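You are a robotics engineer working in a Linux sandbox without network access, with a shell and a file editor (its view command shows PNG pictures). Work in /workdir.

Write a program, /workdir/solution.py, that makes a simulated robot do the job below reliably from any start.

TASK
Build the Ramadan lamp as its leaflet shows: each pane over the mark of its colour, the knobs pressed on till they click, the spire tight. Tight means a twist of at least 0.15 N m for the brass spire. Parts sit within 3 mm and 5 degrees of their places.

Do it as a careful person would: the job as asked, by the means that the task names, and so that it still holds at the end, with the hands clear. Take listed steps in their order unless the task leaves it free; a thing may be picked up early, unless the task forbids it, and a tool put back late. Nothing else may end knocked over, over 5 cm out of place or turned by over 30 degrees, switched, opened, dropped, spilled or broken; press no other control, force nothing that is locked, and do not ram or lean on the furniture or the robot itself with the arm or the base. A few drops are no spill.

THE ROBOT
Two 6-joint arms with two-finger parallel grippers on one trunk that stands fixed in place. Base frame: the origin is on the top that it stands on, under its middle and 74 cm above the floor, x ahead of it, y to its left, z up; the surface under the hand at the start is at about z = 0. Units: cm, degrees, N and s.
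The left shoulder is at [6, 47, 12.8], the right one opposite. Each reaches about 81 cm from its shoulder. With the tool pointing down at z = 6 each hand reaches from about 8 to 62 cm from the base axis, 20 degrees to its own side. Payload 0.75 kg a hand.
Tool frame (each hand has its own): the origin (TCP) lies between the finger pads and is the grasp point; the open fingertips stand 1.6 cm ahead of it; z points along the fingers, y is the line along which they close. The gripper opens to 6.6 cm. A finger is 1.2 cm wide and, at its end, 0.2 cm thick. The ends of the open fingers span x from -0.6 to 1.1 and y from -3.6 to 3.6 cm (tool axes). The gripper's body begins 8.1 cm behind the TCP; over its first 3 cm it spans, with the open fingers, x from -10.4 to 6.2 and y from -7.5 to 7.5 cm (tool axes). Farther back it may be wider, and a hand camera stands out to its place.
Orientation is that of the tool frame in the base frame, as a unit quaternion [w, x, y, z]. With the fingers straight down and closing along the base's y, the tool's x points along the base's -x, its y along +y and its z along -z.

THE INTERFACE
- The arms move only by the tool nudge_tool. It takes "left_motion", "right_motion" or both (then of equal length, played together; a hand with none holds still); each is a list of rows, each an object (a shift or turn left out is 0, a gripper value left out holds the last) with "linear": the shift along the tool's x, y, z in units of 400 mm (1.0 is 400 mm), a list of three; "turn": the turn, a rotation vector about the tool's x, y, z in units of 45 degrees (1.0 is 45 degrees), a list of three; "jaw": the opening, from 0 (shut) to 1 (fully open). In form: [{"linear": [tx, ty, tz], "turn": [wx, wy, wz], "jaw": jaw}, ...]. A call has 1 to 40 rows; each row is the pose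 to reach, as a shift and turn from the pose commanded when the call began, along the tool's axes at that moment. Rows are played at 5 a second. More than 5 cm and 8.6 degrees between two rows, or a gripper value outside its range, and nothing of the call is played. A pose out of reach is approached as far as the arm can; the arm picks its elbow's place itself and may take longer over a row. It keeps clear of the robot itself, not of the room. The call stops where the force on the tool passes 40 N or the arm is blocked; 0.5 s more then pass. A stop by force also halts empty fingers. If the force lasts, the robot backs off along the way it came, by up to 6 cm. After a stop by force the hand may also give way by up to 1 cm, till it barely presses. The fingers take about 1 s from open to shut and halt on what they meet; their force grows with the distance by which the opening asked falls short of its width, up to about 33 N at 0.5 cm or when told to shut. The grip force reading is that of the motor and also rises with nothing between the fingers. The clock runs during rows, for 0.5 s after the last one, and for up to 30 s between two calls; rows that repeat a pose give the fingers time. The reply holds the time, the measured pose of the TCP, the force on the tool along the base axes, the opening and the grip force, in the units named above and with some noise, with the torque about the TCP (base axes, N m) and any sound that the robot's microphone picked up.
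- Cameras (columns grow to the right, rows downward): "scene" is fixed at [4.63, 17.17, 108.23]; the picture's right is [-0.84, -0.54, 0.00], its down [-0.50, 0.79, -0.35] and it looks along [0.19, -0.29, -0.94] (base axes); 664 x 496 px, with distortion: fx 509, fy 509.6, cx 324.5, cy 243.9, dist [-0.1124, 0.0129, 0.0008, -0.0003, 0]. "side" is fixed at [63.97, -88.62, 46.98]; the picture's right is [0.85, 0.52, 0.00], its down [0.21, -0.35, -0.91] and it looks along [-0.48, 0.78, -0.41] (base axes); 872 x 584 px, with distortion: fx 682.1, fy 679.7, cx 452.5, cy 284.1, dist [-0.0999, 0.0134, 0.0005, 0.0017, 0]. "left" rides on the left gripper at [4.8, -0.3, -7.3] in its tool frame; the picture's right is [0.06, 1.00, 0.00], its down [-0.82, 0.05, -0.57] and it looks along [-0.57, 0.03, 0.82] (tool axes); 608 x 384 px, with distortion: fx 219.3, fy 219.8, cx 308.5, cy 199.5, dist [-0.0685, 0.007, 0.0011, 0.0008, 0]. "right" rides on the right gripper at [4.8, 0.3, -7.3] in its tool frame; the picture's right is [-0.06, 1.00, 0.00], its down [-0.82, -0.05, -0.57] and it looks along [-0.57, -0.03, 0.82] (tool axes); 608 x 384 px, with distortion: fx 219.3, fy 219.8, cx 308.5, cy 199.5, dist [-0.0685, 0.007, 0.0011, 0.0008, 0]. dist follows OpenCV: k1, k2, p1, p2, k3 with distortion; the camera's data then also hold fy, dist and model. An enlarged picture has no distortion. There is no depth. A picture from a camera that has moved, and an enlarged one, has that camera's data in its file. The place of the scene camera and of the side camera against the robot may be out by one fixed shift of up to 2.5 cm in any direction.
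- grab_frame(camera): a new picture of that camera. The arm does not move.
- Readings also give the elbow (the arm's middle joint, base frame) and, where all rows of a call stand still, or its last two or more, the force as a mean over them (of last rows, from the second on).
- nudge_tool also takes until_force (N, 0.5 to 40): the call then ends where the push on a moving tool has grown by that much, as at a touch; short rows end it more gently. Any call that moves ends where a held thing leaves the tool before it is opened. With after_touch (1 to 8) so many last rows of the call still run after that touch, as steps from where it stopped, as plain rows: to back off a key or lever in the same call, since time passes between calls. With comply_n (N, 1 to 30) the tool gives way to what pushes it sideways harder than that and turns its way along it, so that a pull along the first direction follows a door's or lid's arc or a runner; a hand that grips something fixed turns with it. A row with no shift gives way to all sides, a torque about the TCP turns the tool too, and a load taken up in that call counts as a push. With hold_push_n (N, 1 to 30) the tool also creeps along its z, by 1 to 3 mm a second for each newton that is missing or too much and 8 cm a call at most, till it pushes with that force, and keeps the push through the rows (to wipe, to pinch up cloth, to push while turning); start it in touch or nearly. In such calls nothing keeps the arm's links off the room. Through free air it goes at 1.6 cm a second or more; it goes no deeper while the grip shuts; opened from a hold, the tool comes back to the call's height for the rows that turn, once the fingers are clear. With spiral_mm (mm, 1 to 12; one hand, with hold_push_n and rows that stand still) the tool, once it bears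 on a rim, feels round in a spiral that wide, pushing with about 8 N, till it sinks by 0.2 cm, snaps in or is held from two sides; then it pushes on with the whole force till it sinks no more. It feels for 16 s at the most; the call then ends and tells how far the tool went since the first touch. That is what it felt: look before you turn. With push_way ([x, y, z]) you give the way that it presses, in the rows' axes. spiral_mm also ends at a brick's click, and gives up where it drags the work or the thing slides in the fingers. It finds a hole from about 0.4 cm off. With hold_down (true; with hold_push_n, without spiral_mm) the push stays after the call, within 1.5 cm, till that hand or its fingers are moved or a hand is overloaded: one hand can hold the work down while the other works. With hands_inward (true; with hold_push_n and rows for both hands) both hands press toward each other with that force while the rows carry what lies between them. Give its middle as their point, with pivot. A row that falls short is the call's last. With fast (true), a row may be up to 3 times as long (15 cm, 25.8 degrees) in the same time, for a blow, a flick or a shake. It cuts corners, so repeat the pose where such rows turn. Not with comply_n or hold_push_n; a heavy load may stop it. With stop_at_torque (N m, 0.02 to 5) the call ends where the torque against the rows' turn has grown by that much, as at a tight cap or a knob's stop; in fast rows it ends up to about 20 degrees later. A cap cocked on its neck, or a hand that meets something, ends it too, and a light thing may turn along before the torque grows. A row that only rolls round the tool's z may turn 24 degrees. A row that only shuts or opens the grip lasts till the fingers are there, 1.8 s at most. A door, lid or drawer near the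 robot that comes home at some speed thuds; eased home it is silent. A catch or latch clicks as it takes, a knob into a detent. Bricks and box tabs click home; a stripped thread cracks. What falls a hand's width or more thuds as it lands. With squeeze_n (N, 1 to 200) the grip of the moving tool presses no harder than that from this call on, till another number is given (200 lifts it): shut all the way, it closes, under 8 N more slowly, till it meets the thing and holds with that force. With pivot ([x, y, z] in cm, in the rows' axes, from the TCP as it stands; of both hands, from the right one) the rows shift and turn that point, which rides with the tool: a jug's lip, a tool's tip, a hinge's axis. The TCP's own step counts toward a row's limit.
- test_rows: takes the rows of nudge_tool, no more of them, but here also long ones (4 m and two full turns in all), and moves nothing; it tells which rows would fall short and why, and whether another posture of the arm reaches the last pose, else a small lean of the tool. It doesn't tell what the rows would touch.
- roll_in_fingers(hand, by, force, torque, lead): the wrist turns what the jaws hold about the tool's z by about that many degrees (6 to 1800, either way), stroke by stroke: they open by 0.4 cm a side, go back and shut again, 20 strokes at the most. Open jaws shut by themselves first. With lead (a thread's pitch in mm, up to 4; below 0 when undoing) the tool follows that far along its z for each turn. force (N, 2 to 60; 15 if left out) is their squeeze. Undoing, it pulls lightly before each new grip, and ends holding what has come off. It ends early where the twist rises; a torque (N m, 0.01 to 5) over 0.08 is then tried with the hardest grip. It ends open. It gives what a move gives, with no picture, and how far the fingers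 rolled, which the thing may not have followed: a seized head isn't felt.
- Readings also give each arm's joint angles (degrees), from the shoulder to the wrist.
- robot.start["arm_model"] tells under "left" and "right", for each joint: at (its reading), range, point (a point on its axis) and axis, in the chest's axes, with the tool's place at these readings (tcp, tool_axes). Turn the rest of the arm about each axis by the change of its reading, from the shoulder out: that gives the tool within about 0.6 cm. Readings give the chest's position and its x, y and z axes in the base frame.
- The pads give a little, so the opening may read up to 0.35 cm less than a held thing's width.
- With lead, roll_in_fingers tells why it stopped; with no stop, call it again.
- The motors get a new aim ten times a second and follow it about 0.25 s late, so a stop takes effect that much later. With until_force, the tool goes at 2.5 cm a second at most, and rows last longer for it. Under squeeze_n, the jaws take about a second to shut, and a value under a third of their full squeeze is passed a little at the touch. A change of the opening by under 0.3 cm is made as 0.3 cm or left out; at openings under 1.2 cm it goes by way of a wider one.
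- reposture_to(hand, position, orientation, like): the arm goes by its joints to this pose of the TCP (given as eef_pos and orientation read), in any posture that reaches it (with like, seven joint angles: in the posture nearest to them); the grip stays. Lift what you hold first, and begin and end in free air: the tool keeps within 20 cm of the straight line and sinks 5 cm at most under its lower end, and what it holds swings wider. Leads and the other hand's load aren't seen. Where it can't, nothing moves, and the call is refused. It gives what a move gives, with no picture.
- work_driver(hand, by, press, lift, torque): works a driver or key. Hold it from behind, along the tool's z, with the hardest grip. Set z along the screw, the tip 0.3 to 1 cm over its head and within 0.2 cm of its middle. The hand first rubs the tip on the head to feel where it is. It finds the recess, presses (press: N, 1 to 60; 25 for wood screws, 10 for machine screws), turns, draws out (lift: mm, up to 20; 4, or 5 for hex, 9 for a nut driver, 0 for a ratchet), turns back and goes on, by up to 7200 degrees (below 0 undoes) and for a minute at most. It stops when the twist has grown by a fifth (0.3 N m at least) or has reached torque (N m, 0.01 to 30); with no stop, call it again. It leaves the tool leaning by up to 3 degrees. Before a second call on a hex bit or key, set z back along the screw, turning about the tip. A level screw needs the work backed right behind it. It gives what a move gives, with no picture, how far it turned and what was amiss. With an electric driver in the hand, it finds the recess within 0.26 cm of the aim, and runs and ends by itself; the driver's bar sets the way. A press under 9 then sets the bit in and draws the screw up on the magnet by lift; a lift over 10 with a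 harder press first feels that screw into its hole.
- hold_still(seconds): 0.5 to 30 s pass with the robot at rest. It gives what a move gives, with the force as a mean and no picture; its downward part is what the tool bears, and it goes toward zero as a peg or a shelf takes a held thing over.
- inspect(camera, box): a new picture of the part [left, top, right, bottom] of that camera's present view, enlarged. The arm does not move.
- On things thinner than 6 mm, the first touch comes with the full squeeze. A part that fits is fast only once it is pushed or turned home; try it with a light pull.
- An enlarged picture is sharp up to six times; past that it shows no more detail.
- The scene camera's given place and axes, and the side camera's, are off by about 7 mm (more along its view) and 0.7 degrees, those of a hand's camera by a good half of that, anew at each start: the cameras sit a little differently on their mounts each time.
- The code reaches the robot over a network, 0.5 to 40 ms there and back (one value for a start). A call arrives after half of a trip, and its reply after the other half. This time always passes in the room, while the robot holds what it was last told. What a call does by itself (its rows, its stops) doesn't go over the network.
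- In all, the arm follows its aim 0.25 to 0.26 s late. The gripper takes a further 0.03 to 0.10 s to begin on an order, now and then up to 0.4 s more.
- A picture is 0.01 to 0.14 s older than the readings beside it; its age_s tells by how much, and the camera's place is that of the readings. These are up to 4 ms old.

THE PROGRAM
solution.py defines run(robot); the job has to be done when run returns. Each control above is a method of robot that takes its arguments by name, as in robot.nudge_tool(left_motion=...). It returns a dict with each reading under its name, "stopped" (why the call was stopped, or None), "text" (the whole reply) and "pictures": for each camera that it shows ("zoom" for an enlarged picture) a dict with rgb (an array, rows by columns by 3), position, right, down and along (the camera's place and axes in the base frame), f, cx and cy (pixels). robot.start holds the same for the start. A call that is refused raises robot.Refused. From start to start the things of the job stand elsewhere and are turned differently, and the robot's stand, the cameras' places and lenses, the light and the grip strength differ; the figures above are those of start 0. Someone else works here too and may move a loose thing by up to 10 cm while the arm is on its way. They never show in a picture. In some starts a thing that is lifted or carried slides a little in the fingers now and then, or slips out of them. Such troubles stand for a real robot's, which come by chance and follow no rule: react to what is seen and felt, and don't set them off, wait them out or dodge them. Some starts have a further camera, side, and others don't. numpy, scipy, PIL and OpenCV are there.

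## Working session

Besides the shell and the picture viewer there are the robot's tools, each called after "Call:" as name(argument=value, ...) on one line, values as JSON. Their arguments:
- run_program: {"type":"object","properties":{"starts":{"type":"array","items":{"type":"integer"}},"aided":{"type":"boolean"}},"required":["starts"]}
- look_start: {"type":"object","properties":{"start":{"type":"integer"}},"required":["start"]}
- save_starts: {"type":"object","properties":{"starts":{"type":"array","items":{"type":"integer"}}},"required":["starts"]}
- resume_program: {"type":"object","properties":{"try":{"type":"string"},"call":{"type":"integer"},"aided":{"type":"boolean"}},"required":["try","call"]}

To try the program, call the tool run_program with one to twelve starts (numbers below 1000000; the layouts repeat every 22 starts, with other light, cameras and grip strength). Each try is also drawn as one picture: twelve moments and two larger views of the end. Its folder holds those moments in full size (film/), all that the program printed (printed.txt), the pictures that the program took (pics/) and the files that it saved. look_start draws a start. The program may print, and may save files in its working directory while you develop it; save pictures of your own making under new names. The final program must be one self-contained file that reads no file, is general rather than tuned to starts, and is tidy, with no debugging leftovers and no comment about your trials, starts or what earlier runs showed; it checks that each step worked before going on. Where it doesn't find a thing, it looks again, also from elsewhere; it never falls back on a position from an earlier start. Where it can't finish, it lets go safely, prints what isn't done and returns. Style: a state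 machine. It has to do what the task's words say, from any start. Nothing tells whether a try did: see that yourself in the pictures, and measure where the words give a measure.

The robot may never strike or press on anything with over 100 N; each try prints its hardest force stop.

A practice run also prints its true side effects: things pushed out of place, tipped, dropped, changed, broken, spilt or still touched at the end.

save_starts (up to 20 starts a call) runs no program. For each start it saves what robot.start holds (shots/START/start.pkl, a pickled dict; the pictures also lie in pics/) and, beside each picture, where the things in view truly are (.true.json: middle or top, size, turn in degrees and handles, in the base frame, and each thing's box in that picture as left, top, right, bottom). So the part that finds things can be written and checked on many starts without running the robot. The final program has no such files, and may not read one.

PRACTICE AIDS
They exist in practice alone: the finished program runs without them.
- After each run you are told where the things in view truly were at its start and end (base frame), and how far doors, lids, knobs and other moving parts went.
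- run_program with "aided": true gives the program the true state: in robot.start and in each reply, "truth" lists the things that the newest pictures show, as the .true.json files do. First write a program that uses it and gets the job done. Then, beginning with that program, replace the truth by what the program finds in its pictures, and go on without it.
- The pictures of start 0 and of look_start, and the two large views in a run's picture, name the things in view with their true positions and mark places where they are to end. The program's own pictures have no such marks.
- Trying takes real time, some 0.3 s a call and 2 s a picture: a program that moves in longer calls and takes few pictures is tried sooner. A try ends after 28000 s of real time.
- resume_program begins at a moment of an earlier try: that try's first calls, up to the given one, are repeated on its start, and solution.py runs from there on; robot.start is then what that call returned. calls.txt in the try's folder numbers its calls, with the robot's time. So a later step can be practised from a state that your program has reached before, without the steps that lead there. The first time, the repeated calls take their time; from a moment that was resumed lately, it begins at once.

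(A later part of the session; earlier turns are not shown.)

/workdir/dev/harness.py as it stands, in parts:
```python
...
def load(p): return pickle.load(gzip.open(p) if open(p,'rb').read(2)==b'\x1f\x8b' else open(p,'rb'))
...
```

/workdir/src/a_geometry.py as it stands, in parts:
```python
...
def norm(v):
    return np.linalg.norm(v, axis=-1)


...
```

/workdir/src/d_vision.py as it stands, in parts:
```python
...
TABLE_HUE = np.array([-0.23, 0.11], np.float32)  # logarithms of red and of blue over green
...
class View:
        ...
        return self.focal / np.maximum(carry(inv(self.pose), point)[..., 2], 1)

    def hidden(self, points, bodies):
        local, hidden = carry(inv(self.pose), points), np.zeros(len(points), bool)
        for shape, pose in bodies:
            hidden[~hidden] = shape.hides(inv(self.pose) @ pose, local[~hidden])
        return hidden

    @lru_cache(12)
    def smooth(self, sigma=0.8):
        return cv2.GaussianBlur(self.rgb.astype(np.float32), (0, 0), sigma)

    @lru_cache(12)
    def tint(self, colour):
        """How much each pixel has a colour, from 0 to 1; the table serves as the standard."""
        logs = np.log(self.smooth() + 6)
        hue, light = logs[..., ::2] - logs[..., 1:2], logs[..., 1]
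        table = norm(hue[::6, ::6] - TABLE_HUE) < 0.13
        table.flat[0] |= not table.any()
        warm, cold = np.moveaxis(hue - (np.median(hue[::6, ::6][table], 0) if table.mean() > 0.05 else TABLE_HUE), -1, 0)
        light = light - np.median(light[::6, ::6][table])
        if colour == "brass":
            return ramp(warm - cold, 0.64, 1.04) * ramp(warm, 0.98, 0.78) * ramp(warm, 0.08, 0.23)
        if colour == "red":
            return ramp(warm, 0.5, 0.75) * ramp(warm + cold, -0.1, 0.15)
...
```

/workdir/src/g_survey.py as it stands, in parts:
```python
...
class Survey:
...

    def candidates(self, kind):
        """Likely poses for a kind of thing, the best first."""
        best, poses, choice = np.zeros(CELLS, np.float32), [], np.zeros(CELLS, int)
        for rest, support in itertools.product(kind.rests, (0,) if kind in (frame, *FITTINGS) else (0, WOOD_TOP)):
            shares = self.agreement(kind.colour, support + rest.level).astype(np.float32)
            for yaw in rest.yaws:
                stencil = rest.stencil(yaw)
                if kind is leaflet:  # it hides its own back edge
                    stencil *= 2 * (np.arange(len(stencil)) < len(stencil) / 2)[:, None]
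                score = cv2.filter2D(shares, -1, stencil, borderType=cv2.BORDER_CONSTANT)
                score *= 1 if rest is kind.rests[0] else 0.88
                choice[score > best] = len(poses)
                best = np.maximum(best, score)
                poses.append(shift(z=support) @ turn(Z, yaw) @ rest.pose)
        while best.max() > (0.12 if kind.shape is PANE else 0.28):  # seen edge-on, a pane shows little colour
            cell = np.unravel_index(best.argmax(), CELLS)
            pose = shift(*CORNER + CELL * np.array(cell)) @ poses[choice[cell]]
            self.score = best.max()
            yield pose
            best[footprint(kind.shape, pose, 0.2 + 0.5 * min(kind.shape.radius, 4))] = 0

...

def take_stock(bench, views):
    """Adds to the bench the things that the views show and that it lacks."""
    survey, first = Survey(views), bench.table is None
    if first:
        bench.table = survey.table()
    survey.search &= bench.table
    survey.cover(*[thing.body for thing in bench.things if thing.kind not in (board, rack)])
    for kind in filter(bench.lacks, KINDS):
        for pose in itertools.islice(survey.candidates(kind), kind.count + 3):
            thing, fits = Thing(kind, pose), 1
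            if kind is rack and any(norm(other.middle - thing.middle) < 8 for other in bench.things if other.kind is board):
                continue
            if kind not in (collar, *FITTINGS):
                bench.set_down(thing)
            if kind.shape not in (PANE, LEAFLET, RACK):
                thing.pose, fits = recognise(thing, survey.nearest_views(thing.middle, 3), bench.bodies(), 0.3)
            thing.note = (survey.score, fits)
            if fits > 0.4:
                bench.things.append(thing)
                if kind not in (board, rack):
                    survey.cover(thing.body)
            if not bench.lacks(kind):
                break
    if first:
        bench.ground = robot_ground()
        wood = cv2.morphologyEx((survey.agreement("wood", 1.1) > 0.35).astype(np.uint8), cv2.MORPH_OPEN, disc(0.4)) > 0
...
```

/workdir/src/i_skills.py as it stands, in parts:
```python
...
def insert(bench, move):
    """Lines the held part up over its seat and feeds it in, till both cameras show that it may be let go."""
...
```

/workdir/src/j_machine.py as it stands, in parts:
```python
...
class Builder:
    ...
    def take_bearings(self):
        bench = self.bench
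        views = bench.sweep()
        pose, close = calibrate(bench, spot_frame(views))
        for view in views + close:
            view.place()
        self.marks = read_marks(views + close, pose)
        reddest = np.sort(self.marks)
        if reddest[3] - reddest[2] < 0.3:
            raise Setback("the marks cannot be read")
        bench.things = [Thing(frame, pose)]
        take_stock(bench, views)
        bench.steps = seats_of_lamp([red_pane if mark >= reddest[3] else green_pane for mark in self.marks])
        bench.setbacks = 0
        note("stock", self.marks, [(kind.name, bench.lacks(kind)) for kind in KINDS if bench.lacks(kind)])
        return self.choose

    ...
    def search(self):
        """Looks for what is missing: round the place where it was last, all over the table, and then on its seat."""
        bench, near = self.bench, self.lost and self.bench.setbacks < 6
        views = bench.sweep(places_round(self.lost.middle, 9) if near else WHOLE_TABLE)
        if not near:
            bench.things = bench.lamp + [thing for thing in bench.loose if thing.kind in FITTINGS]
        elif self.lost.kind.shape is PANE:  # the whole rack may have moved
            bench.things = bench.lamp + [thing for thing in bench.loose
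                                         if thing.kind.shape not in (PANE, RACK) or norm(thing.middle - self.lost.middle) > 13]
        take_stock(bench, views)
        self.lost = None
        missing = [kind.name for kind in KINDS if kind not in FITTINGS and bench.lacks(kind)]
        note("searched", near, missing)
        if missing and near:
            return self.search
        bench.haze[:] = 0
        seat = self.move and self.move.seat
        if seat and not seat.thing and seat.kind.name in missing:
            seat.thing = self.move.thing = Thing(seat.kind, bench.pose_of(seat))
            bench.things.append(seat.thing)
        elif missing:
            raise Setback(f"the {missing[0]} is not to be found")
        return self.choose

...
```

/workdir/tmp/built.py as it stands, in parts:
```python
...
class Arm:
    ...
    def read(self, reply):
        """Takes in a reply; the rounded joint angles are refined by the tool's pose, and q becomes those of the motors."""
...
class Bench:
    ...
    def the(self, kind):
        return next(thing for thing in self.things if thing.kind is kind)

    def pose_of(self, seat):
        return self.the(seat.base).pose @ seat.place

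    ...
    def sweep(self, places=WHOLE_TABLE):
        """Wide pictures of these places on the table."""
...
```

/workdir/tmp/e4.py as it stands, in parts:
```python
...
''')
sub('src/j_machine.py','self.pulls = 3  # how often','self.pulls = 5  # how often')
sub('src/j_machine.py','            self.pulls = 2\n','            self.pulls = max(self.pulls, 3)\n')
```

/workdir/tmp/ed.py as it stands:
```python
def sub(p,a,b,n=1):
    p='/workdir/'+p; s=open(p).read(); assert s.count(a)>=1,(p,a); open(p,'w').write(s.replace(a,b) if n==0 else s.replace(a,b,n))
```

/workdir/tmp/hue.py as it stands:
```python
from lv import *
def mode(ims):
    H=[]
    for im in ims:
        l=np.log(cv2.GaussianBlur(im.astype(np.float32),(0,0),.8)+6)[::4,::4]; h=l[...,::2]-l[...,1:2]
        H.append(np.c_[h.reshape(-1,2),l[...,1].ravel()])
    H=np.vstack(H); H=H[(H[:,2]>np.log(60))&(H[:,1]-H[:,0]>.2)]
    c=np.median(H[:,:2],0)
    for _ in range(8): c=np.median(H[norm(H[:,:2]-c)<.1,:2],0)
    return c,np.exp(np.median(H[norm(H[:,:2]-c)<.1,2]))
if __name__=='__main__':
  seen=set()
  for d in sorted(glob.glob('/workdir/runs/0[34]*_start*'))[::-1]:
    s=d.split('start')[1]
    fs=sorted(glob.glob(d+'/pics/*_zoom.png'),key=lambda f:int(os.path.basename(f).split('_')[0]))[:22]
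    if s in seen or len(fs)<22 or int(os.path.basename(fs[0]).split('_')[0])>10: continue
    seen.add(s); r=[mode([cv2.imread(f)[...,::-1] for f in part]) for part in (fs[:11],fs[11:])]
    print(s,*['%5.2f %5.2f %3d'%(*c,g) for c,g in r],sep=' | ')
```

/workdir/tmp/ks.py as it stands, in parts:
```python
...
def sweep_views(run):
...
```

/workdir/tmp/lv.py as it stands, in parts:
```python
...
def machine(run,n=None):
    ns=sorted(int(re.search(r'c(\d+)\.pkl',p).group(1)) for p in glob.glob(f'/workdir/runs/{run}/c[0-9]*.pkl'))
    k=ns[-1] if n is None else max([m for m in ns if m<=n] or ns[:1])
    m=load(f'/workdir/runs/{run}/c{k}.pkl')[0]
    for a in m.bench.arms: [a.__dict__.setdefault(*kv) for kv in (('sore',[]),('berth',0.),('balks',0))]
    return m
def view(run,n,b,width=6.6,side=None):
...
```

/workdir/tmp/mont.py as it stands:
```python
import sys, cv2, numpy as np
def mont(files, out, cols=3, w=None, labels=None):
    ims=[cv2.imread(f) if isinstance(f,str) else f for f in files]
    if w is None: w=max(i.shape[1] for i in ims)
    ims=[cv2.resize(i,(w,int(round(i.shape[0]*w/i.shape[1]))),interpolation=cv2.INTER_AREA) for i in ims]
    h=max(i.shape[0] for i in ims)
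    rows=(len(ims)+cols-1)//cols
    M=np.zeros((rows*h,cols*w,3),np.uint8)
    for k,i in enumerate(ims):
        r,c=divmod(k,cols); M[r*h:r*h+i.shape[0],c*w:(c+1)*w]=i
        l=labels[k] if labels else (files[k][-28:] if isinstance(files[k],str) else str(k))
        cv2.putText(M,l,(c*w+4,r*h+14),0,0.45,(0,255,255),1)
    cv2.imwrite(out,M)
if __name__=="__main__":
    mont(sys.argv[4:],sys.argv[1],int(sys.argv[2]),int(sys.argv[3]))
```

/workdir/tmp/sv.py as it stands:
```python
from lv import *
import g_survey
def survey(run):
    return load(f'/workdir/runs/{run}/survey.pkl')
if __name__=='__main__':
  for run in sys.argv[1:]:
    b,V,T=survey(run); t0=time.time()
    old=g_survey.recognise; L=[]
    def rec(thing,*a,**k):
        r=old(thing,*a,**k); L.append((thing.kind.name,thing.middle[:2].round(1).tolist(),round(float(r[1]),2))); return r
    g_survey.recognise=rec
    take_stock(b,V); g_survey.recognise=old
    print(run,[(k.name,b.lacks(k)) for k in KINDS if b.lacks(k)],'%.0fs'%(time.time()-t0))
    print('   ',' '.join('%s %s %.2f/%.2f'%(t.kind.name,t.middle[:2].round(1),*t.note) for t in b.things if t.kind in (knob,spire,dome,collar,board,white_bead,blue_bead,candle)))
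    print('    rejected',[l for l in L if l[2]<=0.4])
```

```bash
cd /workdir/tmp; cat > hue2.py <<'E'
from hue import *
def px(ims,sl=np.s_[::3,::3]):
    H=[]
    for im in ims:
        l=np.log(cv2.GaussianBlur(im.astype(np.float32),(0,0),.8)+6)[sl]; h=l[...,::2]-l[...,1:2]
        H.append(np.c_[h.reshape(-1,2),np.exp(l[...,1].ravel())])
    return np.vstack(H)
def ms(H,c,r):
    for _ in range(8): c=np.median(H[norm(H[:,:2]-c)<r,:2],0)
    return c
rows=[]
for run in '049_start104 049_start105 049_start107 048_start100 048_start102 047_start30 040_start3 040_start11 041_start26 041_start25 041_start22 040_start4'.split()+[os.path.basename(p) for p in glob.glob('/workdir/runs/04*_start13')[-1:]]:
    fs=sorted(glob.glob('/workdir/runs/'+run+'/pics/*_zoom.png'),key=lambda f:int(os.path.basename(f).split('_')[0]))[:22]
    for part in (fs[:11],fs[11:]):
        ims=[cv2.imread(f)[...,::-1] for f in part]; t,g=mode(ims); H=px(ims)
        h,w=ims[0].shape[:2]; F=px(ims,np.s_[int(.6*h):int(.75*h):3,:int(.1*w):3])
        paper=H[(H[:,2]>200)&(H[:,2]<245)]; brass=H[(H[:,0]-H[:,1]>.6)&(H[:,0]<.5)&(H[:,0]>0)&(H[:,2]>60)]
        rows.append([*t,*np.median(F[:,:2],0),*np.median(paper[:,:2],0),*np.median(brass[:,:2],0),np.median(F[:,2])/g])
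for r in sorted(rows): print('table %5.2f %5.2f | finger %5.2f %5.2f | paper %5.2f %5.2f | brass %5.2f %5.2f | finger/table %.2f'%tuple(r))
E
python hue2.py
```

```text
table -0.33  0.18 | finger -0.13  0.07 | paper -0.11  0.05 | brass  0.14 -0.84 | finger/table 0.61
table -0.31  0.18 | finger -0.10  0.06 | paper -0.08  0.05 | brass  0.15 -0.80 | finger/table 0.44
table -0.30  0.16 | finger -0.08  0.05 | paper -0.07  0.03 | brass  0.18 -0.85 | finger/table 0.50
table -0.30  0.11 | finger -0.08 -0.02 | paper -0.07 -0.02 | brass  0.16 -0.87 | finger/table 0.37
table -0.29  0.16 | finger -0.07  0.04 | paper -0.06  0.02 | brass  0.19 -0.86 | finger/table 0.58
table -0.28  0.15 | finger -0.06  0.01 | paper -0.05  0.01 | brass  0.20 -0.88 | finger/table 0.37
table -0.28  0.14 | finger -0.06  0.00 | paper -0.05 -0.00 | brass  0.21 -0.91 | finger/table 0.64
table -0.28  0.15 | finger -0.06  0.04 | paper -0.05  0.02 | brass  0.19 -0.86 | finger/table 0.55
table -0.28  0.14 | finger -0.05 -0.01 | paper -0.05  0.00 | brass  0.21 -0.90 | finger/table 0.59
table -0.26  0.14 | finger -0.04 -0.02 | paper -0.03  0.00 | brass  0.23 -0.92 | finger/table 0.68
table -0.26  0.13 | finger -0.04  0.00 | paper -0.04 -0.00 | brass  0.20 -0.84 | finger/table 0.38
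table -0.25  0.14 | finger -0.04  0.02 | paper -0.03  0.00 | brass  0.19 -0.81 | finger/table 0.48
table -0.25  0.14 | finger -0.02 -0.00 | paper -0.02  0.00 | brass  0.23 -0.89 | finger/table 0.40
table -0.25  0.14 | finger -0.04  0.04 | paper -0.02  0.01 | brass  0.20 -0.84 | finger/table 0.36
table -0.24  0.11 | finger -0.04  0.00 | paper -0.03 -0.02 | brass  0.20 -0.86 | finger/table 0.34
table -0.24  0.13 | finger -0.02  0.02 | paper -0.02  0.00 | brass  0.20 -0.80 | finger/table 0.96
table -0.24  0.13 | finger -0.04  0.03 | paper -0.02  0.00 | brass  0.22 -0.90 | finger/table 0.61
table -0.23  0.09 | finger -0.00 -0.03 | paper -0.01 -0.04 | brass  0.24 -0.89 | finger/table 0.47
table -0.23  0.12 | finger  0.01 -0.02 | paper  0.00 -0.02 | brass  0.25 -0.91 | finger/table 0.49
table -0.21  0.12 | finger  0.00  0.01 | paper  0.00 -0.01 | brass  0.23 -0.84 | finger/table 0.60
table -0.21  0.12 | finger -0.00  0.01 | paper  0.00 -0.01 | brass  0.23 -0.86 | finger/table 0.55
table -0.20  0.09 | finger  0.04 -0.05 | paper  0.03 -0.04 | brass  0.28 -0.94 | finger/table 0.41
table -0.19  0.10 | finger  0.02 -0.03 | paper  0.03 -0.03 | brass  0.27 -0.93 | finger/table 0.38
table -0.19  0.09 | finger  0.06 -0.06 | paper  0.05 -0.06 | brass  0.30 -0.95 | finger/table 0.54
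table -0.18  0.11 | finger  0.06 -0.03 | paper  0.05 -0.03 | brass  0.29 -0.91 | finger/table 0.45
table -0.14  0.07 | finger  0.14 -0.09 | paper  0.14 -0.10 | brass  0.36 -0.84 | finger/table 0.40
```

```bash
cd /workdir/runs/049_start107; sed -n 70,95p calls.txt | tr '\n' '|'; ls film; python - <<'E'
import glob,json,re
import numpy as np
fs=sorted(glob.glob('pics/*.json'),key=lambda f:int(re.findall(r'\d+',f.split('/')[1])[0]))
for f in fs[20:32]:
    d=json.load(open(f)); print(f[5:-5],np.round(d['position']).tolist(),np.round(d['along'],2).tolist())
import sys; sys.path.insert(0,'/workdir/tmp')
from mont import mont
mont([f[:-4]+'png' for f in fs[22:30]],'/workdir/tmp/m.png',4,380)
E
```

```text
70 120.2 s nudge_tool|71 121.2 s hold_still|72 121.3 s inspect|73 124.6 s nudge_tool|74 125.6 s hold_still|75 125.6 s inspect|76 131.8 s nudge_tool|77 132.9 s hold_still|78 132.9 s inspect|79 135.3 s nudge_tool|80 136.4 s hold_still|81 136.4 s inspect|82 141.1 s nudge_tool|83 142.1 s hold_still|84 142.1 s inspect|85 144.4 s nudge_tool|86 145.4 s hold_still|87 145.4 s inspect|88 152.3 s nudge_tool|89 153.4 s hold_still|90 153.4 s inspect|91 155.7 s nudge_tool|92 156.7 s hold_still|93 156.8 s inspect|94 160.9 s nudge_tool|95 167.1 s nudge_tool|00_0s.png
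01_26s.png
02_46s.png
03_74s.png
04_95s.png
05_120s.png
06_161s.png
07_196s.png
08_238s.png
09_280s.png
10_334s.png
11_381s.png
065_zoom [37.0, -28.0, 34.0] [0.46, 0.01, -0.89]
069_zoom [54.0, -28.0, 34.0] [-0.47, 0.0, -0.88]
072_zoom [42.0, -6.0, 31.0] [-0.15, -0.02, -0.99]
076_zoom [37.0, -6.0, 34.0] [-0.46, 0.01, -0.89]
079_zoom [20.0, -6.0, 38.0] [-0.47, -0.01, -0.88]
083_zoom [3.0, -6.0, 34.0] [0.47, -0.0, -0.88]
087_zoom [16.0, -5.0, 31.0] [0.4, 0.69, -0.61]
090_zoom [7.0, -2.0, 36.0] [0.21, 0.55, -0.81]
094_zoom [8.0, -2.0, 36.0] [0.25, -0.08, -0.96]
097_zoom [10.0, -16.0, 32.0] [0.45, 0.35, -0.82]
101_zoom [33.0, -11.0, 28.0] [-0.63, 0.57, -0.53]
104_zoom [44.0, -6.0, 34.0] [-0.81, 0.15, -0.57]
```

View /workdir/tmp/m.png

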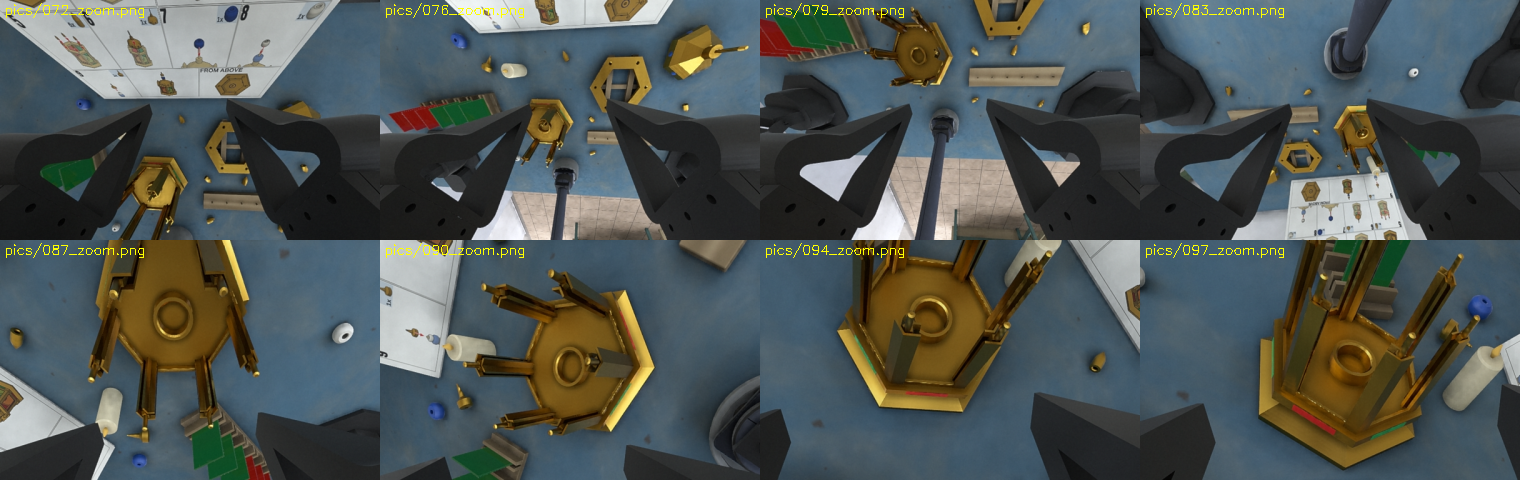

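```bash
cd /workdir; grep -n "TABLE_HUE" src/*.py; sed -n '/^class Arm/,/def correct/p' src/b_arm.py; sed -n '/^def photograph/,/^def /p' src/d_vision.py
```

```text
src/d_vision.py:12:TABLE_HUE = np.array([-0.23, 0.11], np.float32)  # logarithms of red and of blue over green
src/d_vision.py:75:        table = norm(hue[::6, ::6] - TABLE_HUE) < 0.13
src/d_vision.py:77:        warm, cold = np.moveaxis(hue - (np.median(hue[::6, ::6][table], 0) if table.mean() > 0.05 else TABLE_HUE), -1, 0)
class Arm:
    """One arm: where it truly is, and how to get it to a pose in spite of sag and friction."""

    def __init__(self, robot, side):
        self.robot, self.side = robot, side
        model = robot.start["arm_model"][side]
        self.shoulder = shift(*np.add(model["point"][1], np.round(robot.start["chest position"], 1)))
        self.signs = np.ones(6)
        self.signs[[0, 3, 5]] = np.sign(model["axis"][0][2])
        self.errors = np.zeros((4, 6))  # of the pose readings, joint zeros, joint sag and camera mount
        self.clicked = self.stirred = False
        self.read(robot.start)
        self.aim, self.way, self.lead = self.q.copy(), np.zeros(6), 0.0
        self.lens = {key: robot.start["pictures"][side][key] for key in ("f", "cx", "cy")}
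        self.lens["size"] = robot.start["pictures"][side]["rgb"].shape[1::-1]
        self.mount = inv(self.as_read(self.q)) @ camera_pose(robot.start["pictures"][side])
        self.sore = []  # postures in which steps have failed lately
        self.berth = 0.0  # kept round the robot's body on top of the usual, since moves there have fallen short
        self.balks = 0  # how many moves in a row have not been played to their end
        self.held = None  # the part in the fingers
        self.grip = None  # its pose in the tool's axes

    def read(self, reply):
        """Takes in a reply; the rounded joint angles are refined by the tool's pose, and q becomes those of the motors."""
        def value(name):
            return np.array(reply[f"{self.side}_{name}"], float)
        pose = shift(*value("eef_pos"))
        pose[:3, :3] = Rotation.from_quat(np.roll(value("orientation"), -1)).as_matrix()
        rough = np.delete(value("joint angles"), 2) * self.signs
        spread = np.repeat([0.008, 0.04], 3)
        fine = rough + least_squares(
            lambda d: np.hstack([d / 0.03, six_of(inv(pose) @ self.shoulder @ links(rough + d)[2]) / spread]), 6, 1)
        self.q = displaced(fine, motion(self.errors[0]))
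        self.width, self.force, self.torque = float(value("gripper_width")), value("wrist_force"), value("wrist_torque")
        self.reply = reply
        for sound in re.findall("snap|click|pop", "".join(re.findall("heard:.*", reply.get("text", "")))):
            self.clicked = sound != "pop"

    def as_read(self, q):
        return self.shoulder @ inv(motion(self.errors[0])) @ links(q)[2]

    def correct(self, errors):
def photograph(arm, point=None, radius=0.0):
    """A picture by the arm's camera: all of its view, or enlarged round a point."""
    arm.rest()
    size = np.array(arm.lens["size"], float)
    middle, half = size / 2, size / 2
    if point is not None:
        local = carry(inv(arm.tool @ arm.eye), point)
        half = half * np.clip(arm.lens["f"] * radius / local[2] / half[1], 1 / 6, 1)
        middle = np.clip(local[:2] / local[2] * arm.lens["f"] + (arm.lens["cx"], arm.lens["cy"]), half, size - half)
    reply = arm.robot.inspect(camera=arm.side, box=[*(middle - half).tolist(), *(middle + half).tolist()])
    return View(arm, reply["pictures"]["zoom"])
```

```bash
cd /workdir/tmp; cp -r ../src src_ctx13; python - <<'E'
from ed import sub
sub('src/d_vision.py','''TABLE_HUE = np.array([-0.23, 0.11], np.float32)  # logarithms of red and of blue over green
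''','')
sub('src/d_vision.py','''    @lru_cache(12)
    def tint(self, colour):
        """How much each pixel has a colour, from 0 to 1; the table serves as the standard."""
        logs = np.log(self.smooth() + 6)
        hue, light = logs[..., ::2] - logs[..., 1:2], logs[..., 1]
        table = norm(hue[::6, ::6] - TABLE_HUE) < 0.13
        table.flat[0] |= not table.any()
        warm, cold = np.moveaxis(hue - (np.median(hue[::6, ::6][table], 0) if table.mean() > 0.05 else TABLE_HUE), -1, 0)
''','''    def hue_and_light(self):
        """For each pixel the logarithms of red and of blue over green, and that of green."""
        logs = np.log(self.smooth() + 6)
        return logs[..., ::2] - logs[..., 1:2], logs[..., 1]

    @lru_cache(12)
    def tint(self, colour):
        """How much each pixel has a colour, from 0 to 1; the table serves as the standard."""
        hue, light = self.hue_and_light()
        table = norm(hue[::6, ::6] - self.arm.table_hue) < 0.13
        table.flat[0] |= not table.any()
        standard = np.median(hue[::6, ::6][table], 0) if table.mean() > 0.05 else self.arm.table_hue
        warm, cold = np.moveaxis(hue - standard, -1, 0)
''')
sub('src/d_vision.py','''def photograph(arm,''','''def find_table_hue(views):
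    """The hue that the table, the bluest large thing in sight, has in a camera's wide views."""
    hues = np.vstack([view.hue_and_light()[0][::6, ::6].reshape(-1, 2) for view in views])
    blueness = hues[:, 1] - hues[:, 0]
    hue = np.median(hues[blueness > np.percentile(blueness, 85)], 0)
    for _ in range(4):
        hue = np.median(hues[norm(hues - hue) < 0.1], 0)
    return hue


def photograph(arm,''')
sub('src/b_arm.py','''        self.sore = []  # postures''','''        self.table_hue = None  # as its camera shows it
        self.sore = []  # postures''')
sub('src/j_machine.py','''        views = bench.sweep()
        pose, close''','''        views = bench.sweep()
        for arm in bench.arms:
            arm.table_hue = find_table_hue([view for view in views if view.arm is arm])
        pose, close''')
sub('tmp/sv.py','''    return load(f'/workdir/runs/{run}/survey.pkl')''','''    if os.path.exists(f'/workdir/runs/{run}/survey.pkl'): b,V,T=load(f'/workdir/runs/{run}/survey.pkl')
    else:
        from ks import sweep_views
        m,V=sweep_views(run); b=m.bench; b.things=[b.the(frame)]; b.table=None; b.steps=[]; T=None
    for a in b.arms: a.table_hue=find_table_hue([v for v in V if v.arm is a])
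    return b,V,T''')
sub('tmp/sv.py',"print(run,[(k.name","print(run,b.left.table_hue,b.right.table_hue,[(k.name")
sub('tmp/lv.py',"('balks',0))","('balks',0),('table_hue',np.float32([-.24,.13])))")
E
python sv.py 049_start104 049_start106 049_start107 049_start105 > o1.txt & python sv.py 049_start108 049_start109 041_start26 040_start11 > o2.txt; wait; cat o1.txt o2.txt; ls -d ../runs/04*_start13
```

```text
049_start104 [-0.25  0.14] [-0.33  0.18] [] 23s
    collar [ 40.5 -16.3] 0.87/0.91 dome [ 58.2 -31.6] 0.76/0.78 board [ 25. -21.] 0.91/0.96 candle [48.5  9. ] 0.70/0.84 spire [27.4 41.9] 0.61/0.68 blue bead [16.1  2.9] 0.83/0.87 white bead [27.9 26.1] 0.64/0.73 knob [ 29.1 -14. ] 0.70/0.78 knob [ 28.7 -10.1] 0.67/0.82 knob [ 20.3 -20.8] 0.57/0.64 knob [ 45.8 -27.5] 0.50/0.60 knob [ 47.8 -36. ] 0.48/0.54 knob [10.2 -8.8] 0.46/0.51
    rejected []
049_start106 [-0.25  0.13] [-0.25  0.12] [] 24s
    collar [ 32.4 -12.1] 0.86/0.91 dome [ 27.3 -28. ] 0.82/0.85 board [ 14.9 -15.7] 0.91/0.97 candle [-0.3 17.1] 0.76/0.86 spire [18.2 54.3] 0.61/0.64 blue bead [11.5 36. ] 0.85/0.90 white bead [ 8.1 18.2] 0.77/0.82 knob [  8.6 -34.6] 0.63/0.66 knob [22.3 -8.6] 0.61/0.60 knob [11.4  7.7] 0.58/0.55 knob [11.8  1. ] 0.56/0.62 knob [ 3.4 -6.2] 0.52/0.68 knob [  1.3 -16. ] 0.47/0.63
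    rejected []
049_start107 [-0.22  0.12] [-0.25  0.14] [] 26s
    collar [ 32.  -15.9] 0.86/0.90 dome [ 38.9 -31.1] 0.82/0.85 board [ 15.5 -20.8] 0.90/0.95 candle [36.4 11.1] 0.80/0.90 spire [38.4 19.4] 0.64/0.68 blue bead [43.4 25.5] 0.87/0.89 white bead [ 4.8 19.6] 0.74/0.78 knob [ 25.9 -35.6] 0.59/0.71 knob [39.2 -1.6] 0.58/0.61 knob [ 22.  -19.6] 0.57/0.62 knob [21.9 -9.2] 0.53/0.62 knob [  7.5 -31.3] 0.51/0.57 knob [  8.9 -10.2] 0.49/0.58
    rejected []
049_start105 [-0.28  0.15] [-0.26  0.14] [] 25s
    collar [39.3 -9.3] 0.87/0.92 dome [ 42.7 -31.5] 0.81/0.82 board [ 25.  -13.2] 0.87/0.93 candle [44.5 14.5] 0.73/0.90 spire [44.8 53.9] 0.60/0.60 blue bead [45.3 30.3] 0.82/0.84 white bead [46.4 35.3] 0.77/0.80 knob [ 23.1 -23.8] 0.71/0.69 knob [ 26.5 -25.5] 0.69/0.76 knob [47.   6.1] 0.63/0.73 knob [11.5  4.9] 0.52/0.55 knob [ 23.7 -37.1] 0.52/0.58 knob [ 10.3 -19.1] 0.51/0.61
    rejected []
049_start108 [-0.24  0.15] [-0.27  0.15] [] 23s
    collar [ 43.2 -30.8] 0.86/0.90 dome [ 53.1 -51.9] 0.80/0.81 board [ 19.  -38.1] 0.87/0.94 candle [46.2  8.3] 0.76/0.90 spire [20.1 20.3] 0.60/0.60 blue bead [46.8 19.5] 0.85/0.87 white bead [22.1  6.4] 0.79/0.82 knob [ 20.1 -34.1] 0.68/0.67 knob [24.3 -3.7] 0.62/0.58 knob [ 26.9 -20.1] 0.59/0.63 knob [19.  -9.5] 0.55/0.53 knob [ 28.3 -27.3] 0.54/0.67 knob [ 31.1 -13.3] 0.52/0.59
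    rejected []
049_start109 [-0.22  0.1 ] [-0.24  0.12] [] 23s
    collar [ 28.3 -18. ] 0.87/0.92 dome [ 25.9 -42.3] 0.82/0.84 board [ 15.5 -26.3] 0.89/0.95 candle [37.3 16.1] 0.71/0.89 spire [23.8 46.4] 0.60/0.63 blue bead [34.  -1.3] 0.87/0.88 white bead [37.1 39.7] 0.80/0.82 knob [ 14.3 -30. ] 0.73/0.72 knob [ 46.8 -24.9] 0.66/0.66 knob [  9.  -10.2] 0.60/0.64 knob [ 42.5 -29.9] 0.56/0.62 knob [  0.4 -13.6] 0.55/0.64 knob [-0.1 -9. ] 0.47/0.60
    rejected []
041_start26 [-0.31  0.18] [-0.23  0.12] [] 24s
    collar [ 36.8 -19.1] 0.86/0.91 dome [ 30.8 -36.4] 0.83/0.85 board [ 20.3 -25.7] 0.91/0.97 candle [36.   3.7] 0.82/0.90 spire [ 5.  20.5] 0.58/0.65 blue bead [23.5 11.2] 0.86/0.87 white bead [20.  48.7] 0.75/0.76 knob [31.6 -1.8] 0.64/0.59 knob [28.4  5.8] 0.59/0.64 knob [41.4  7.3] 0.59/0.69 knob [ 6.3 -8.5] 0.56/0.61 knob [ 50.2 -34.9] 0.55/0.57 knob [ 12.2 -31.3] 0.55/0.63
    rejected []
040_start11 [-0.3   0.16] [-0.28  0.14] [] 26s
    collar [ 34.1 -19.5] 0.86/0.92 dome [ 30.9 -44.2] 0.84/0.84 board [ 20.7 -19.3] 0.88/0.95 candle [20.1 32. ] 0.82/0.90 spire [22.9 24. ] 0.59/0.65 blue bead [40.4  8.3] 0.85/0.89 white bead [11.  20.4] 0.80/0.84 knob [ 20.  -26.1] 0.75/0.75 knob [44.6 -1.4] 0.68/0.69 knob [15.2 -0.1] 0.58/0.54 knob [12.   6.2] 0.58/0.55 knob [ 13.7 -27.7] 0.57/0.68 knob [ 6.2 -8.2] 0.50/0.50
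    rejected []
../runs/042_start13
```

```bash
cd /workdir/tmp; python - <<'E'
from ed import sub
sub('src/g_survey.py','''    def candidates(self, kind):''','''    def candidates(self, kind, strictness):''')
sub('src/g_survey.py','''        while best.max() > (0.12 if''','''        while best.max() > strictness * (0.12 if''')
sub('src/g_survey.py','''def take_stock(bench, views):''','''def take_stock(bench, views, strictness=1.0):''')
sub('src/g_survey.py','''survey.candidates(kind), kind.count''','''survey.candidates(kind, strictness), kind.count''')
sub('src/g_survey.py','''            if fits > 0.4:''','''            if fits > 0.4 * strictness:''')
sub('src/j_machine.py','''        take_stock(bench, views)
        self.lost = None''','''        take_stock(bench, views, 1 if near else np.interp(bench.setbacks, [2, 7], [1, 0.65]))
        self.lost = None''')
sub('src/j_machine.py','''        if seat and not seat.thing and seat.kind.name in missing:
''','''        was_there = seat and norm((self.move.thing.pose - bench.pose_of(seat))[:2, 3]) < 3
        if was_there and not seat.thing and seat.kind.name in missing:
''')
E
cd ../runs/048_start106; python - <<'E'
import glob,json,re
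import numpy as np
fs=sorted(glob.glob('pics/*_zoom.json'),key=lambda f:int(re.findall(r'\d+',f.split('/')[1])[0]))
ts=[float(l.split()[1]) for l in open('calls.txt') if 'inspect' in l]
print(len(fs),len(ts))
for f,t in zip(fs,ts):
    d=json.load(open(f))
    if 1020<t<2100: print('%d:%s'%(t,f[5:-10]),np.round(d['position']).astype(int).tolist(),round(d['f']),end='|') if d['f']>420 else 0
E
```

```text
396 396
1035:993 [4, -24, 16] 686|1042:997 [2, -24, 15] 811|1066:1016 [30, 4, 18] 527|1074:1021 [31, 3, 17] 541|1075:1024 [37, 27, 19] 772|1095:1048 [31, 3, 15] 547|1095:1050 [37, 27, 19] 803|1107:1061 [31, 3, 19] 522|1107:1063 [37, 27, 19] 807|1142:1090 [21, -8, 15] 685|1151:1095 [19, -15, 12] 736|1173:1114 [24, -4, 24] 577|1182:1121 [24, -4, 23] 550|1183:1124 [24, 24, 20] 1068|1197:1142 [24, -4, 21] 538|1197:1144 [24, 24, 20] 1058|1211:1158 [24, -4, 24] 681|1211:1160 [24, 24, 20] 1058|1264:1192 [12, 8, 16] 668|1269:1195 [15, -1, 16] 689|1281:1199 [12, 1, 15] 772|1315:1232 [2, 29, 16] 694|1321:1236 [-1, 31, 12] 701|1345:1257 [14, 18, 24] 560|1354:1263 [14, 19, 23] 540|1355:1266 [23, 1, 22] 724|1369:1283 [14, 19, 21] 522|1369:1285 [23, 1, 22] 776|1386:1301 [14, 19, 24] 676|1386:1303 [23, 1, 22] 778|1428:1331 [2, -6, 15] 675|1432:1334 [4, -14, 16] 706|1441:1339 [-6, -24, 8] 667|1467:1360 [16, 4, 27] 589|1475:1366 [16, 3, 26] 552|1476:1369 [18, 21, 23] 799|1492:1388 [16, 3, 25] 545|1492:1390 [18, 21, 23] 823|1504:1402 [16, 3, 28] 712|1504:1404 [18, 21, 23] 828|1552:1433 [13, 8, 16] 695|1621:1466 [9, 14, 20] 900|1632:1472 [2, -3, 15] 675|1712:1514 [2, -8, 15] 666|1737:1535 [3, -5, 16] 669|1740:1538 [4, -9, 16] 682|1799:1579 [-6, -12, 15] 662|1932:1654 [8, 10, 15] 649|1945:1660 [12, 12, 14] 787|1980:1693 [6, 30, 16] 681|1986:1697 [8, 34, 12] 712|2009:1717 [26, 23, 24] 551|2017:1722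 [26, 23, 23] 525|2018:1725 [22, -4, 20] 1086|2031:1742 [26, 23, 21] 508|2031:1744 [22, -4, 20] 1077|2058:1763 [26, 23, 25] 678|2058:1765 [22, -4, 19] 1079|
```

View /workdir/runs/048_start106/film.png

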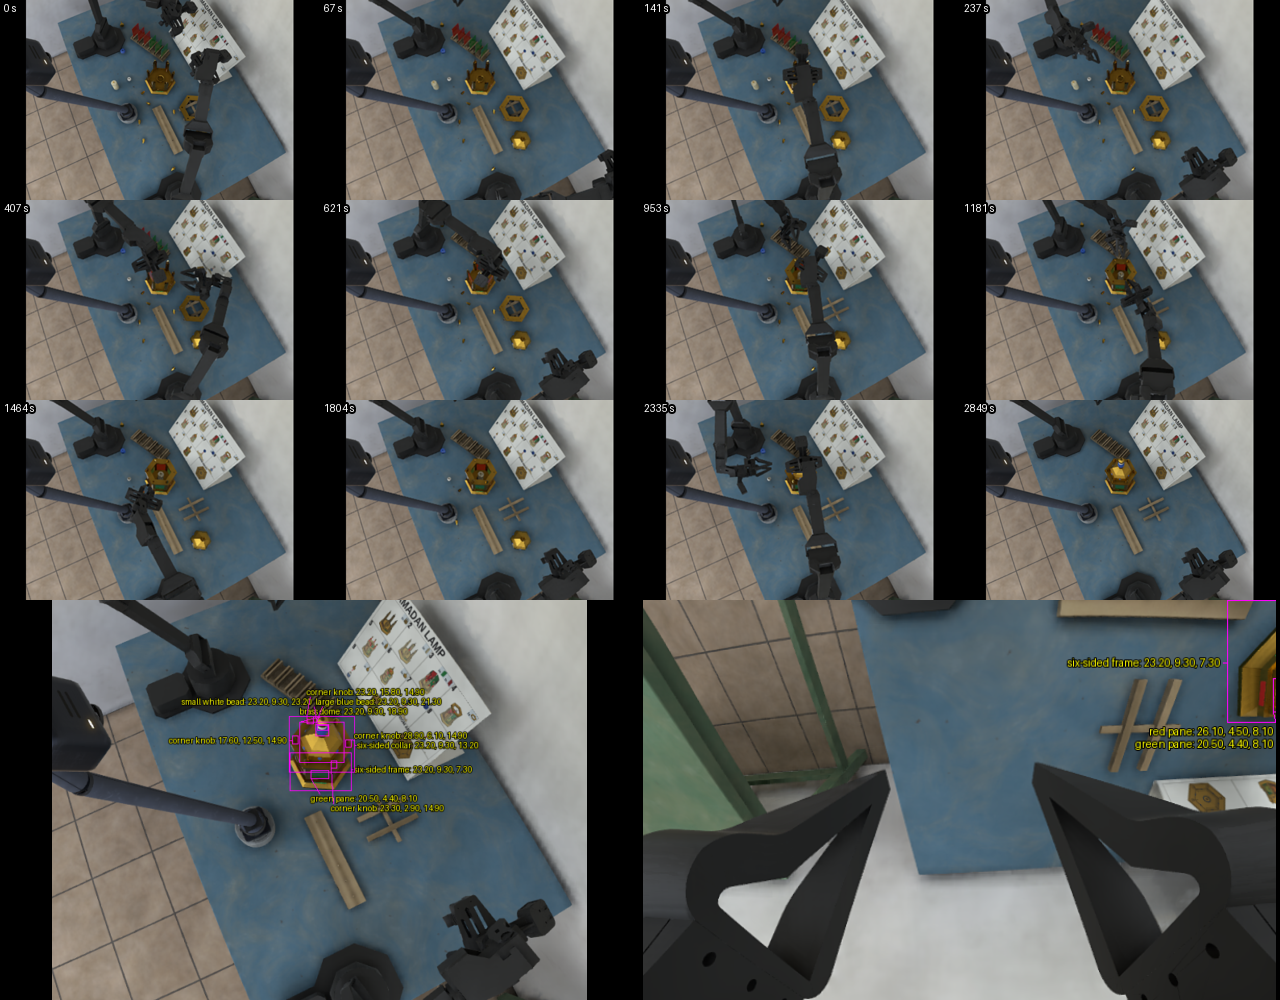

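```bash
cd /workdir/tmp; cat > endp.py <<'E'
import sys,glob,os,cv2
from mont import mont
ims=[];labs=[]
for d in sorted(glob.glob('/workdir/runs/%s_start*'%sys.argv[1])):
    fs=sorted(glob.glob(d+'/pics/*_zoom.png'),key=lambda f:int(os.path.basename(f).split('_')[0]))
    for f in (fs[-2],fs[-1]): ims.append(f); labs.append(d.split('start')[1])
mont(ims,'m.png',4,390,labs)
E
python endp.py 048
```

```text
(no output)
```

View /workdir/tmp/m.png

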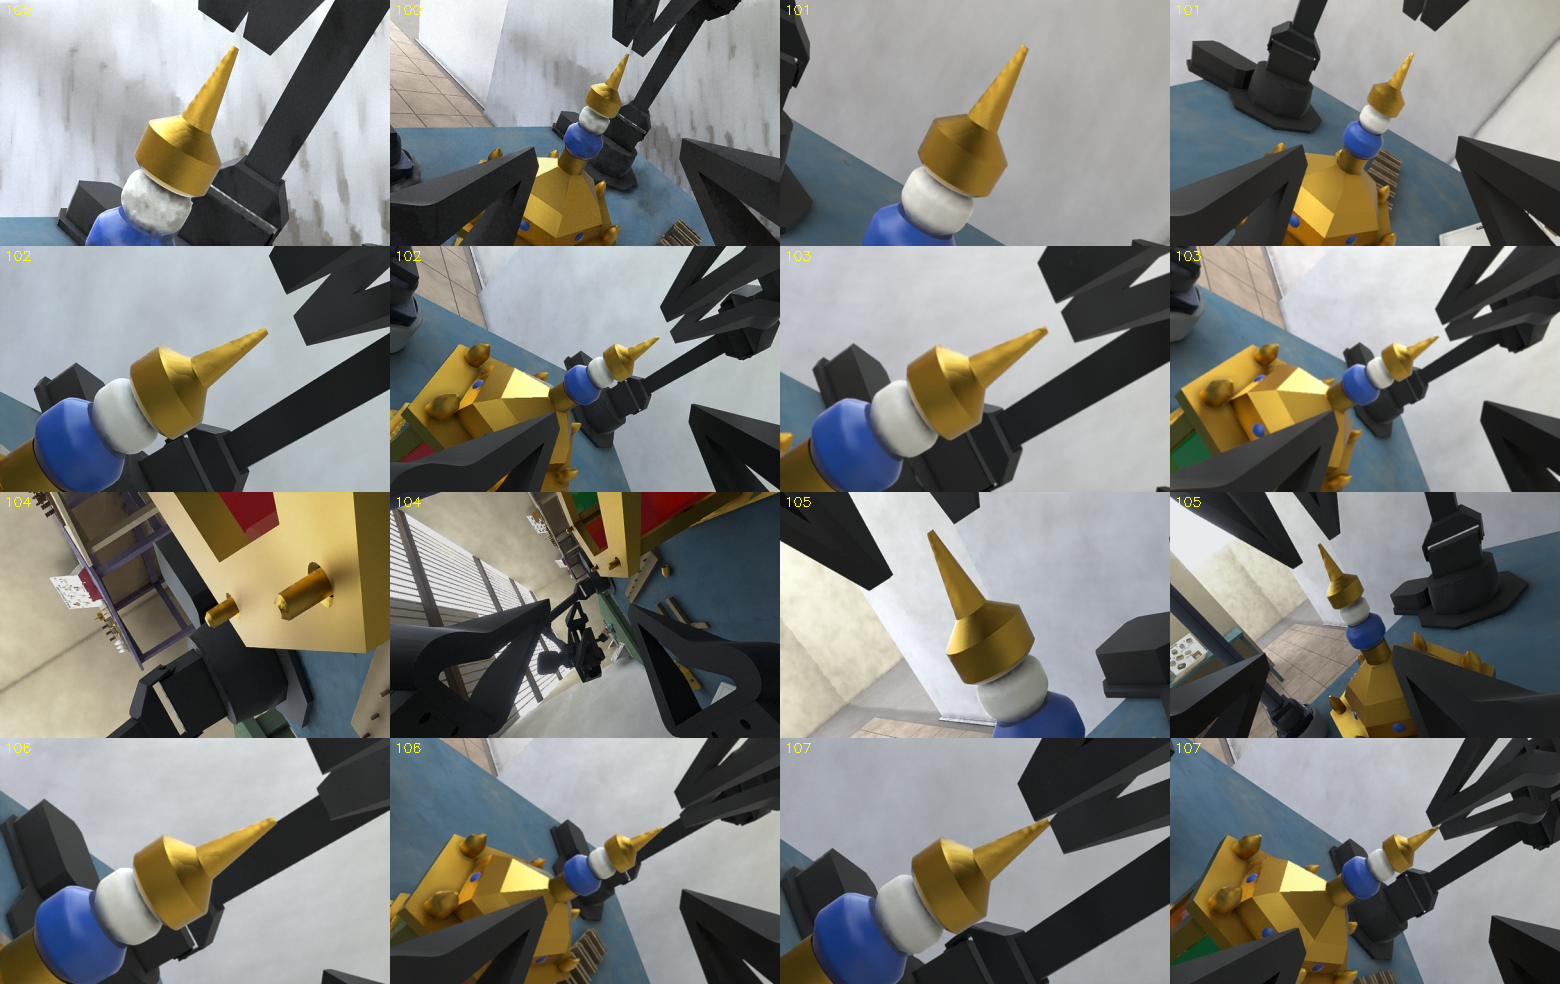

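```bash
cd /workdir/runs; for d in 03[2-9]_* 04[0-7]_*; do [ -f $d/log.txt ] && python - $d <<'E'
import sys,re
L=open(sys.argv[1]+'/log.txt').read().split('\n'); last='?'; out=[]; n=0
for i,l in enumerate(L):
    m=re.search(r' locate (\w+( \w+)?)',l)
    if m: last=m.group(1)
    if ' width ' in l: n+=1
    if re.match(r'\s+\[\d+\] stopped.*left the tool',l): out.append('%s#%d@%s'%(last,n,l.split()[0]))
print(sys.argv[1],n,out) if out else None
E
done; ls -d 03[89]_* 04[0-8]_* | wc -l; grep -h "T held.*pane" 04[0-7]_*/log.txt | awk '{print $1,$4,$5,$7,$8,$9,$10}' | head -0; grep -l "pane" 04[0-7]_*/log.txt | wc -l; grep "SETBACK.*pane" 03[89]_*/log.txt 04[0-7]_*/log.txt | cut -c1-150 | head -40
```

```text
032_start0 12 ['dome 0#6@[1352]']
034_start2 13 ['dome 0#4@[386]', 'spire 0#9@[651]']
038_start3 24 ['spire 0#22@[2060]', 'spire 0#23@[2231]']
039_start0 27 ['knob 0#12@[1102]', 'spire 0#26@[2039]']
039_start2 24 ['spire 0#23@[2441]']
039_start7 15 ['knob 0#12@[1708]', 'knob 0#12@[1737]', 'knob 0#12@[1738]']
039_start8 22 ['knob 0#17@[1618]', 'knob 0#17@[1626]']
040_start1 23 ['knob 0#4@[344]']
040_start9 23 ['dome 0#17@[1793]']
041_start22 26 ['collar 0#10@[1001]']
041_start23 25 ['spire 0#24@[2420]']
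041_start25 22 ['spire 0#21@[2774]']
041_start26 24 ['spire 0#23@[2358]']
041_start7 27 ['spire 0#23@[2340]', 'spire 0#24@[2392]', 'spire 0#25@[2489]', 'spire 0#26@[2638]']
041_start8 24 ['spire 0#23@[2257]']
042_start15 24 ['collar 0#9@[1195]']
042_start19 28 ['collar 0#8@[914]', 'collar 0#14@[1064]']
044_start16 22 ['dome 0#16@[1703]']
044_start19 24 ['candle 0#1@[170]', 'candle 0#1@[171]', 'spire 0#22@[1994]']
044_start20 26 ['knob 0#4@[334]', 'knob 0#4@[363]', 'knob 0#5@[455]']
047_start19 24 ['dome 0#17@[1923]']
047_start20 27 ['knob 0#6@[460]', 'knob 0#15@[1416]', 'dome 0#22@[1938]']
047_start29 25 ['knob 0#11@[1050]', 'spire 0#22@[1871]']
74
45
038_start0/log.txt:572 667s SETBACK the red pane does not go in
038_start0/log.txt:744 826s SETBACK the green pane has shifted
038_start0/log.txt:832 901s SETBACK the green pane is not home
038_start0/log.txt:1052 1112s SETBACK the green pane does not go in
038_start0/log.txt:1220 1245s SETBACK the green pane does not go in
038_start0/log.txt:1241 1275s SETBACK the red pane has shifted
038_start0/log.txt:1249 1284s SETBACK the red pane has shifted
038_start0/log.txt:1365 1381s SETBACK the green pane does not go in
038_start0/log.txt:1493 1485s SETBACK the fingers have not got the red pane
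038_start0/log.txt:1596 1573s SETBACK the red pane is not home
038_start0/log.txt:1681 1644s SETBACK the red pane is not home
038_start1/log.txt:783 913s SETBACK the red pane does not go in
038_start1/log.txt:875 982s SETBACK the red pane does not go in
038_start1/log.txt:965 1048s SETBACK the red pane does not go in
038_start1/log.txt:1090 1174s SETBACK the green pane is not where it was
038_start1/log.txt:1219 1312s SETBACK the green pane does not go in
038_start1/log.txt:1299 1372s SETBACK the green pane does not go in
038_start1/log.txt:1386 1437s SETBACK the green pane does not go in
038_start1/log.txt:1544 1586s SETBACK the green pane is not where it was
038_start1/log.txt:1566 1617s SETBACK the green pane is not where it was
038_start1/log.txt:1590 1653s SETBACK the green pane is not where it was
038_start1/log.txt:1612 1687s SETBACK the green pane is not where it was
038_start2/log.txt:668 812s SETBACK the red pane does not go in
038_start3/log.txt:832 888s SETBACK the green pane does not go in
038_start3/log.txt:919 949s SETBACK the green pane is not home
039_start0/log.txt:467 586s SETBACK the red pane is not home
039_start2/log.txt:600 725s SETBACK the red pane does not go in
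039_start2/log.txt:1144 1204s SETBACK the green pane does not go in
039_start7/log.txt:733 834s SETBACK the green pane is not home
040_start3/log.txt:962 963s SETBACK the green pane does not go in
041_start22/log.txt:760 854s SETBACK the green pane is not home
041_start23/log.txt:691 813s SETBACK the red pane does not go in
041_start25/log.txt:864 862s SETBACK the green pane does not go in
041_start25/log.txt:1124 1044s SETBACK the green pane does not go in
042_start14/log.txt:591 771s SETBACK there is no way to bring the red pane to its place
042_start14/log.txt:912 1074s SETBACK there is no way to bring the red pane to its place
042_start14/log.txt:915 1076s SETBACK there is no way to bring the red pane to its place
042_start14/log.txt:918 1079s SETBACK there is no way to bring the red pane to its place
042_start14/log.txt:921 1081s SETBACK there is no way to bring the red pane to its place
042_start14/log.txt:924 1084s SETBACK there is no way to bring the red pane to its place
```

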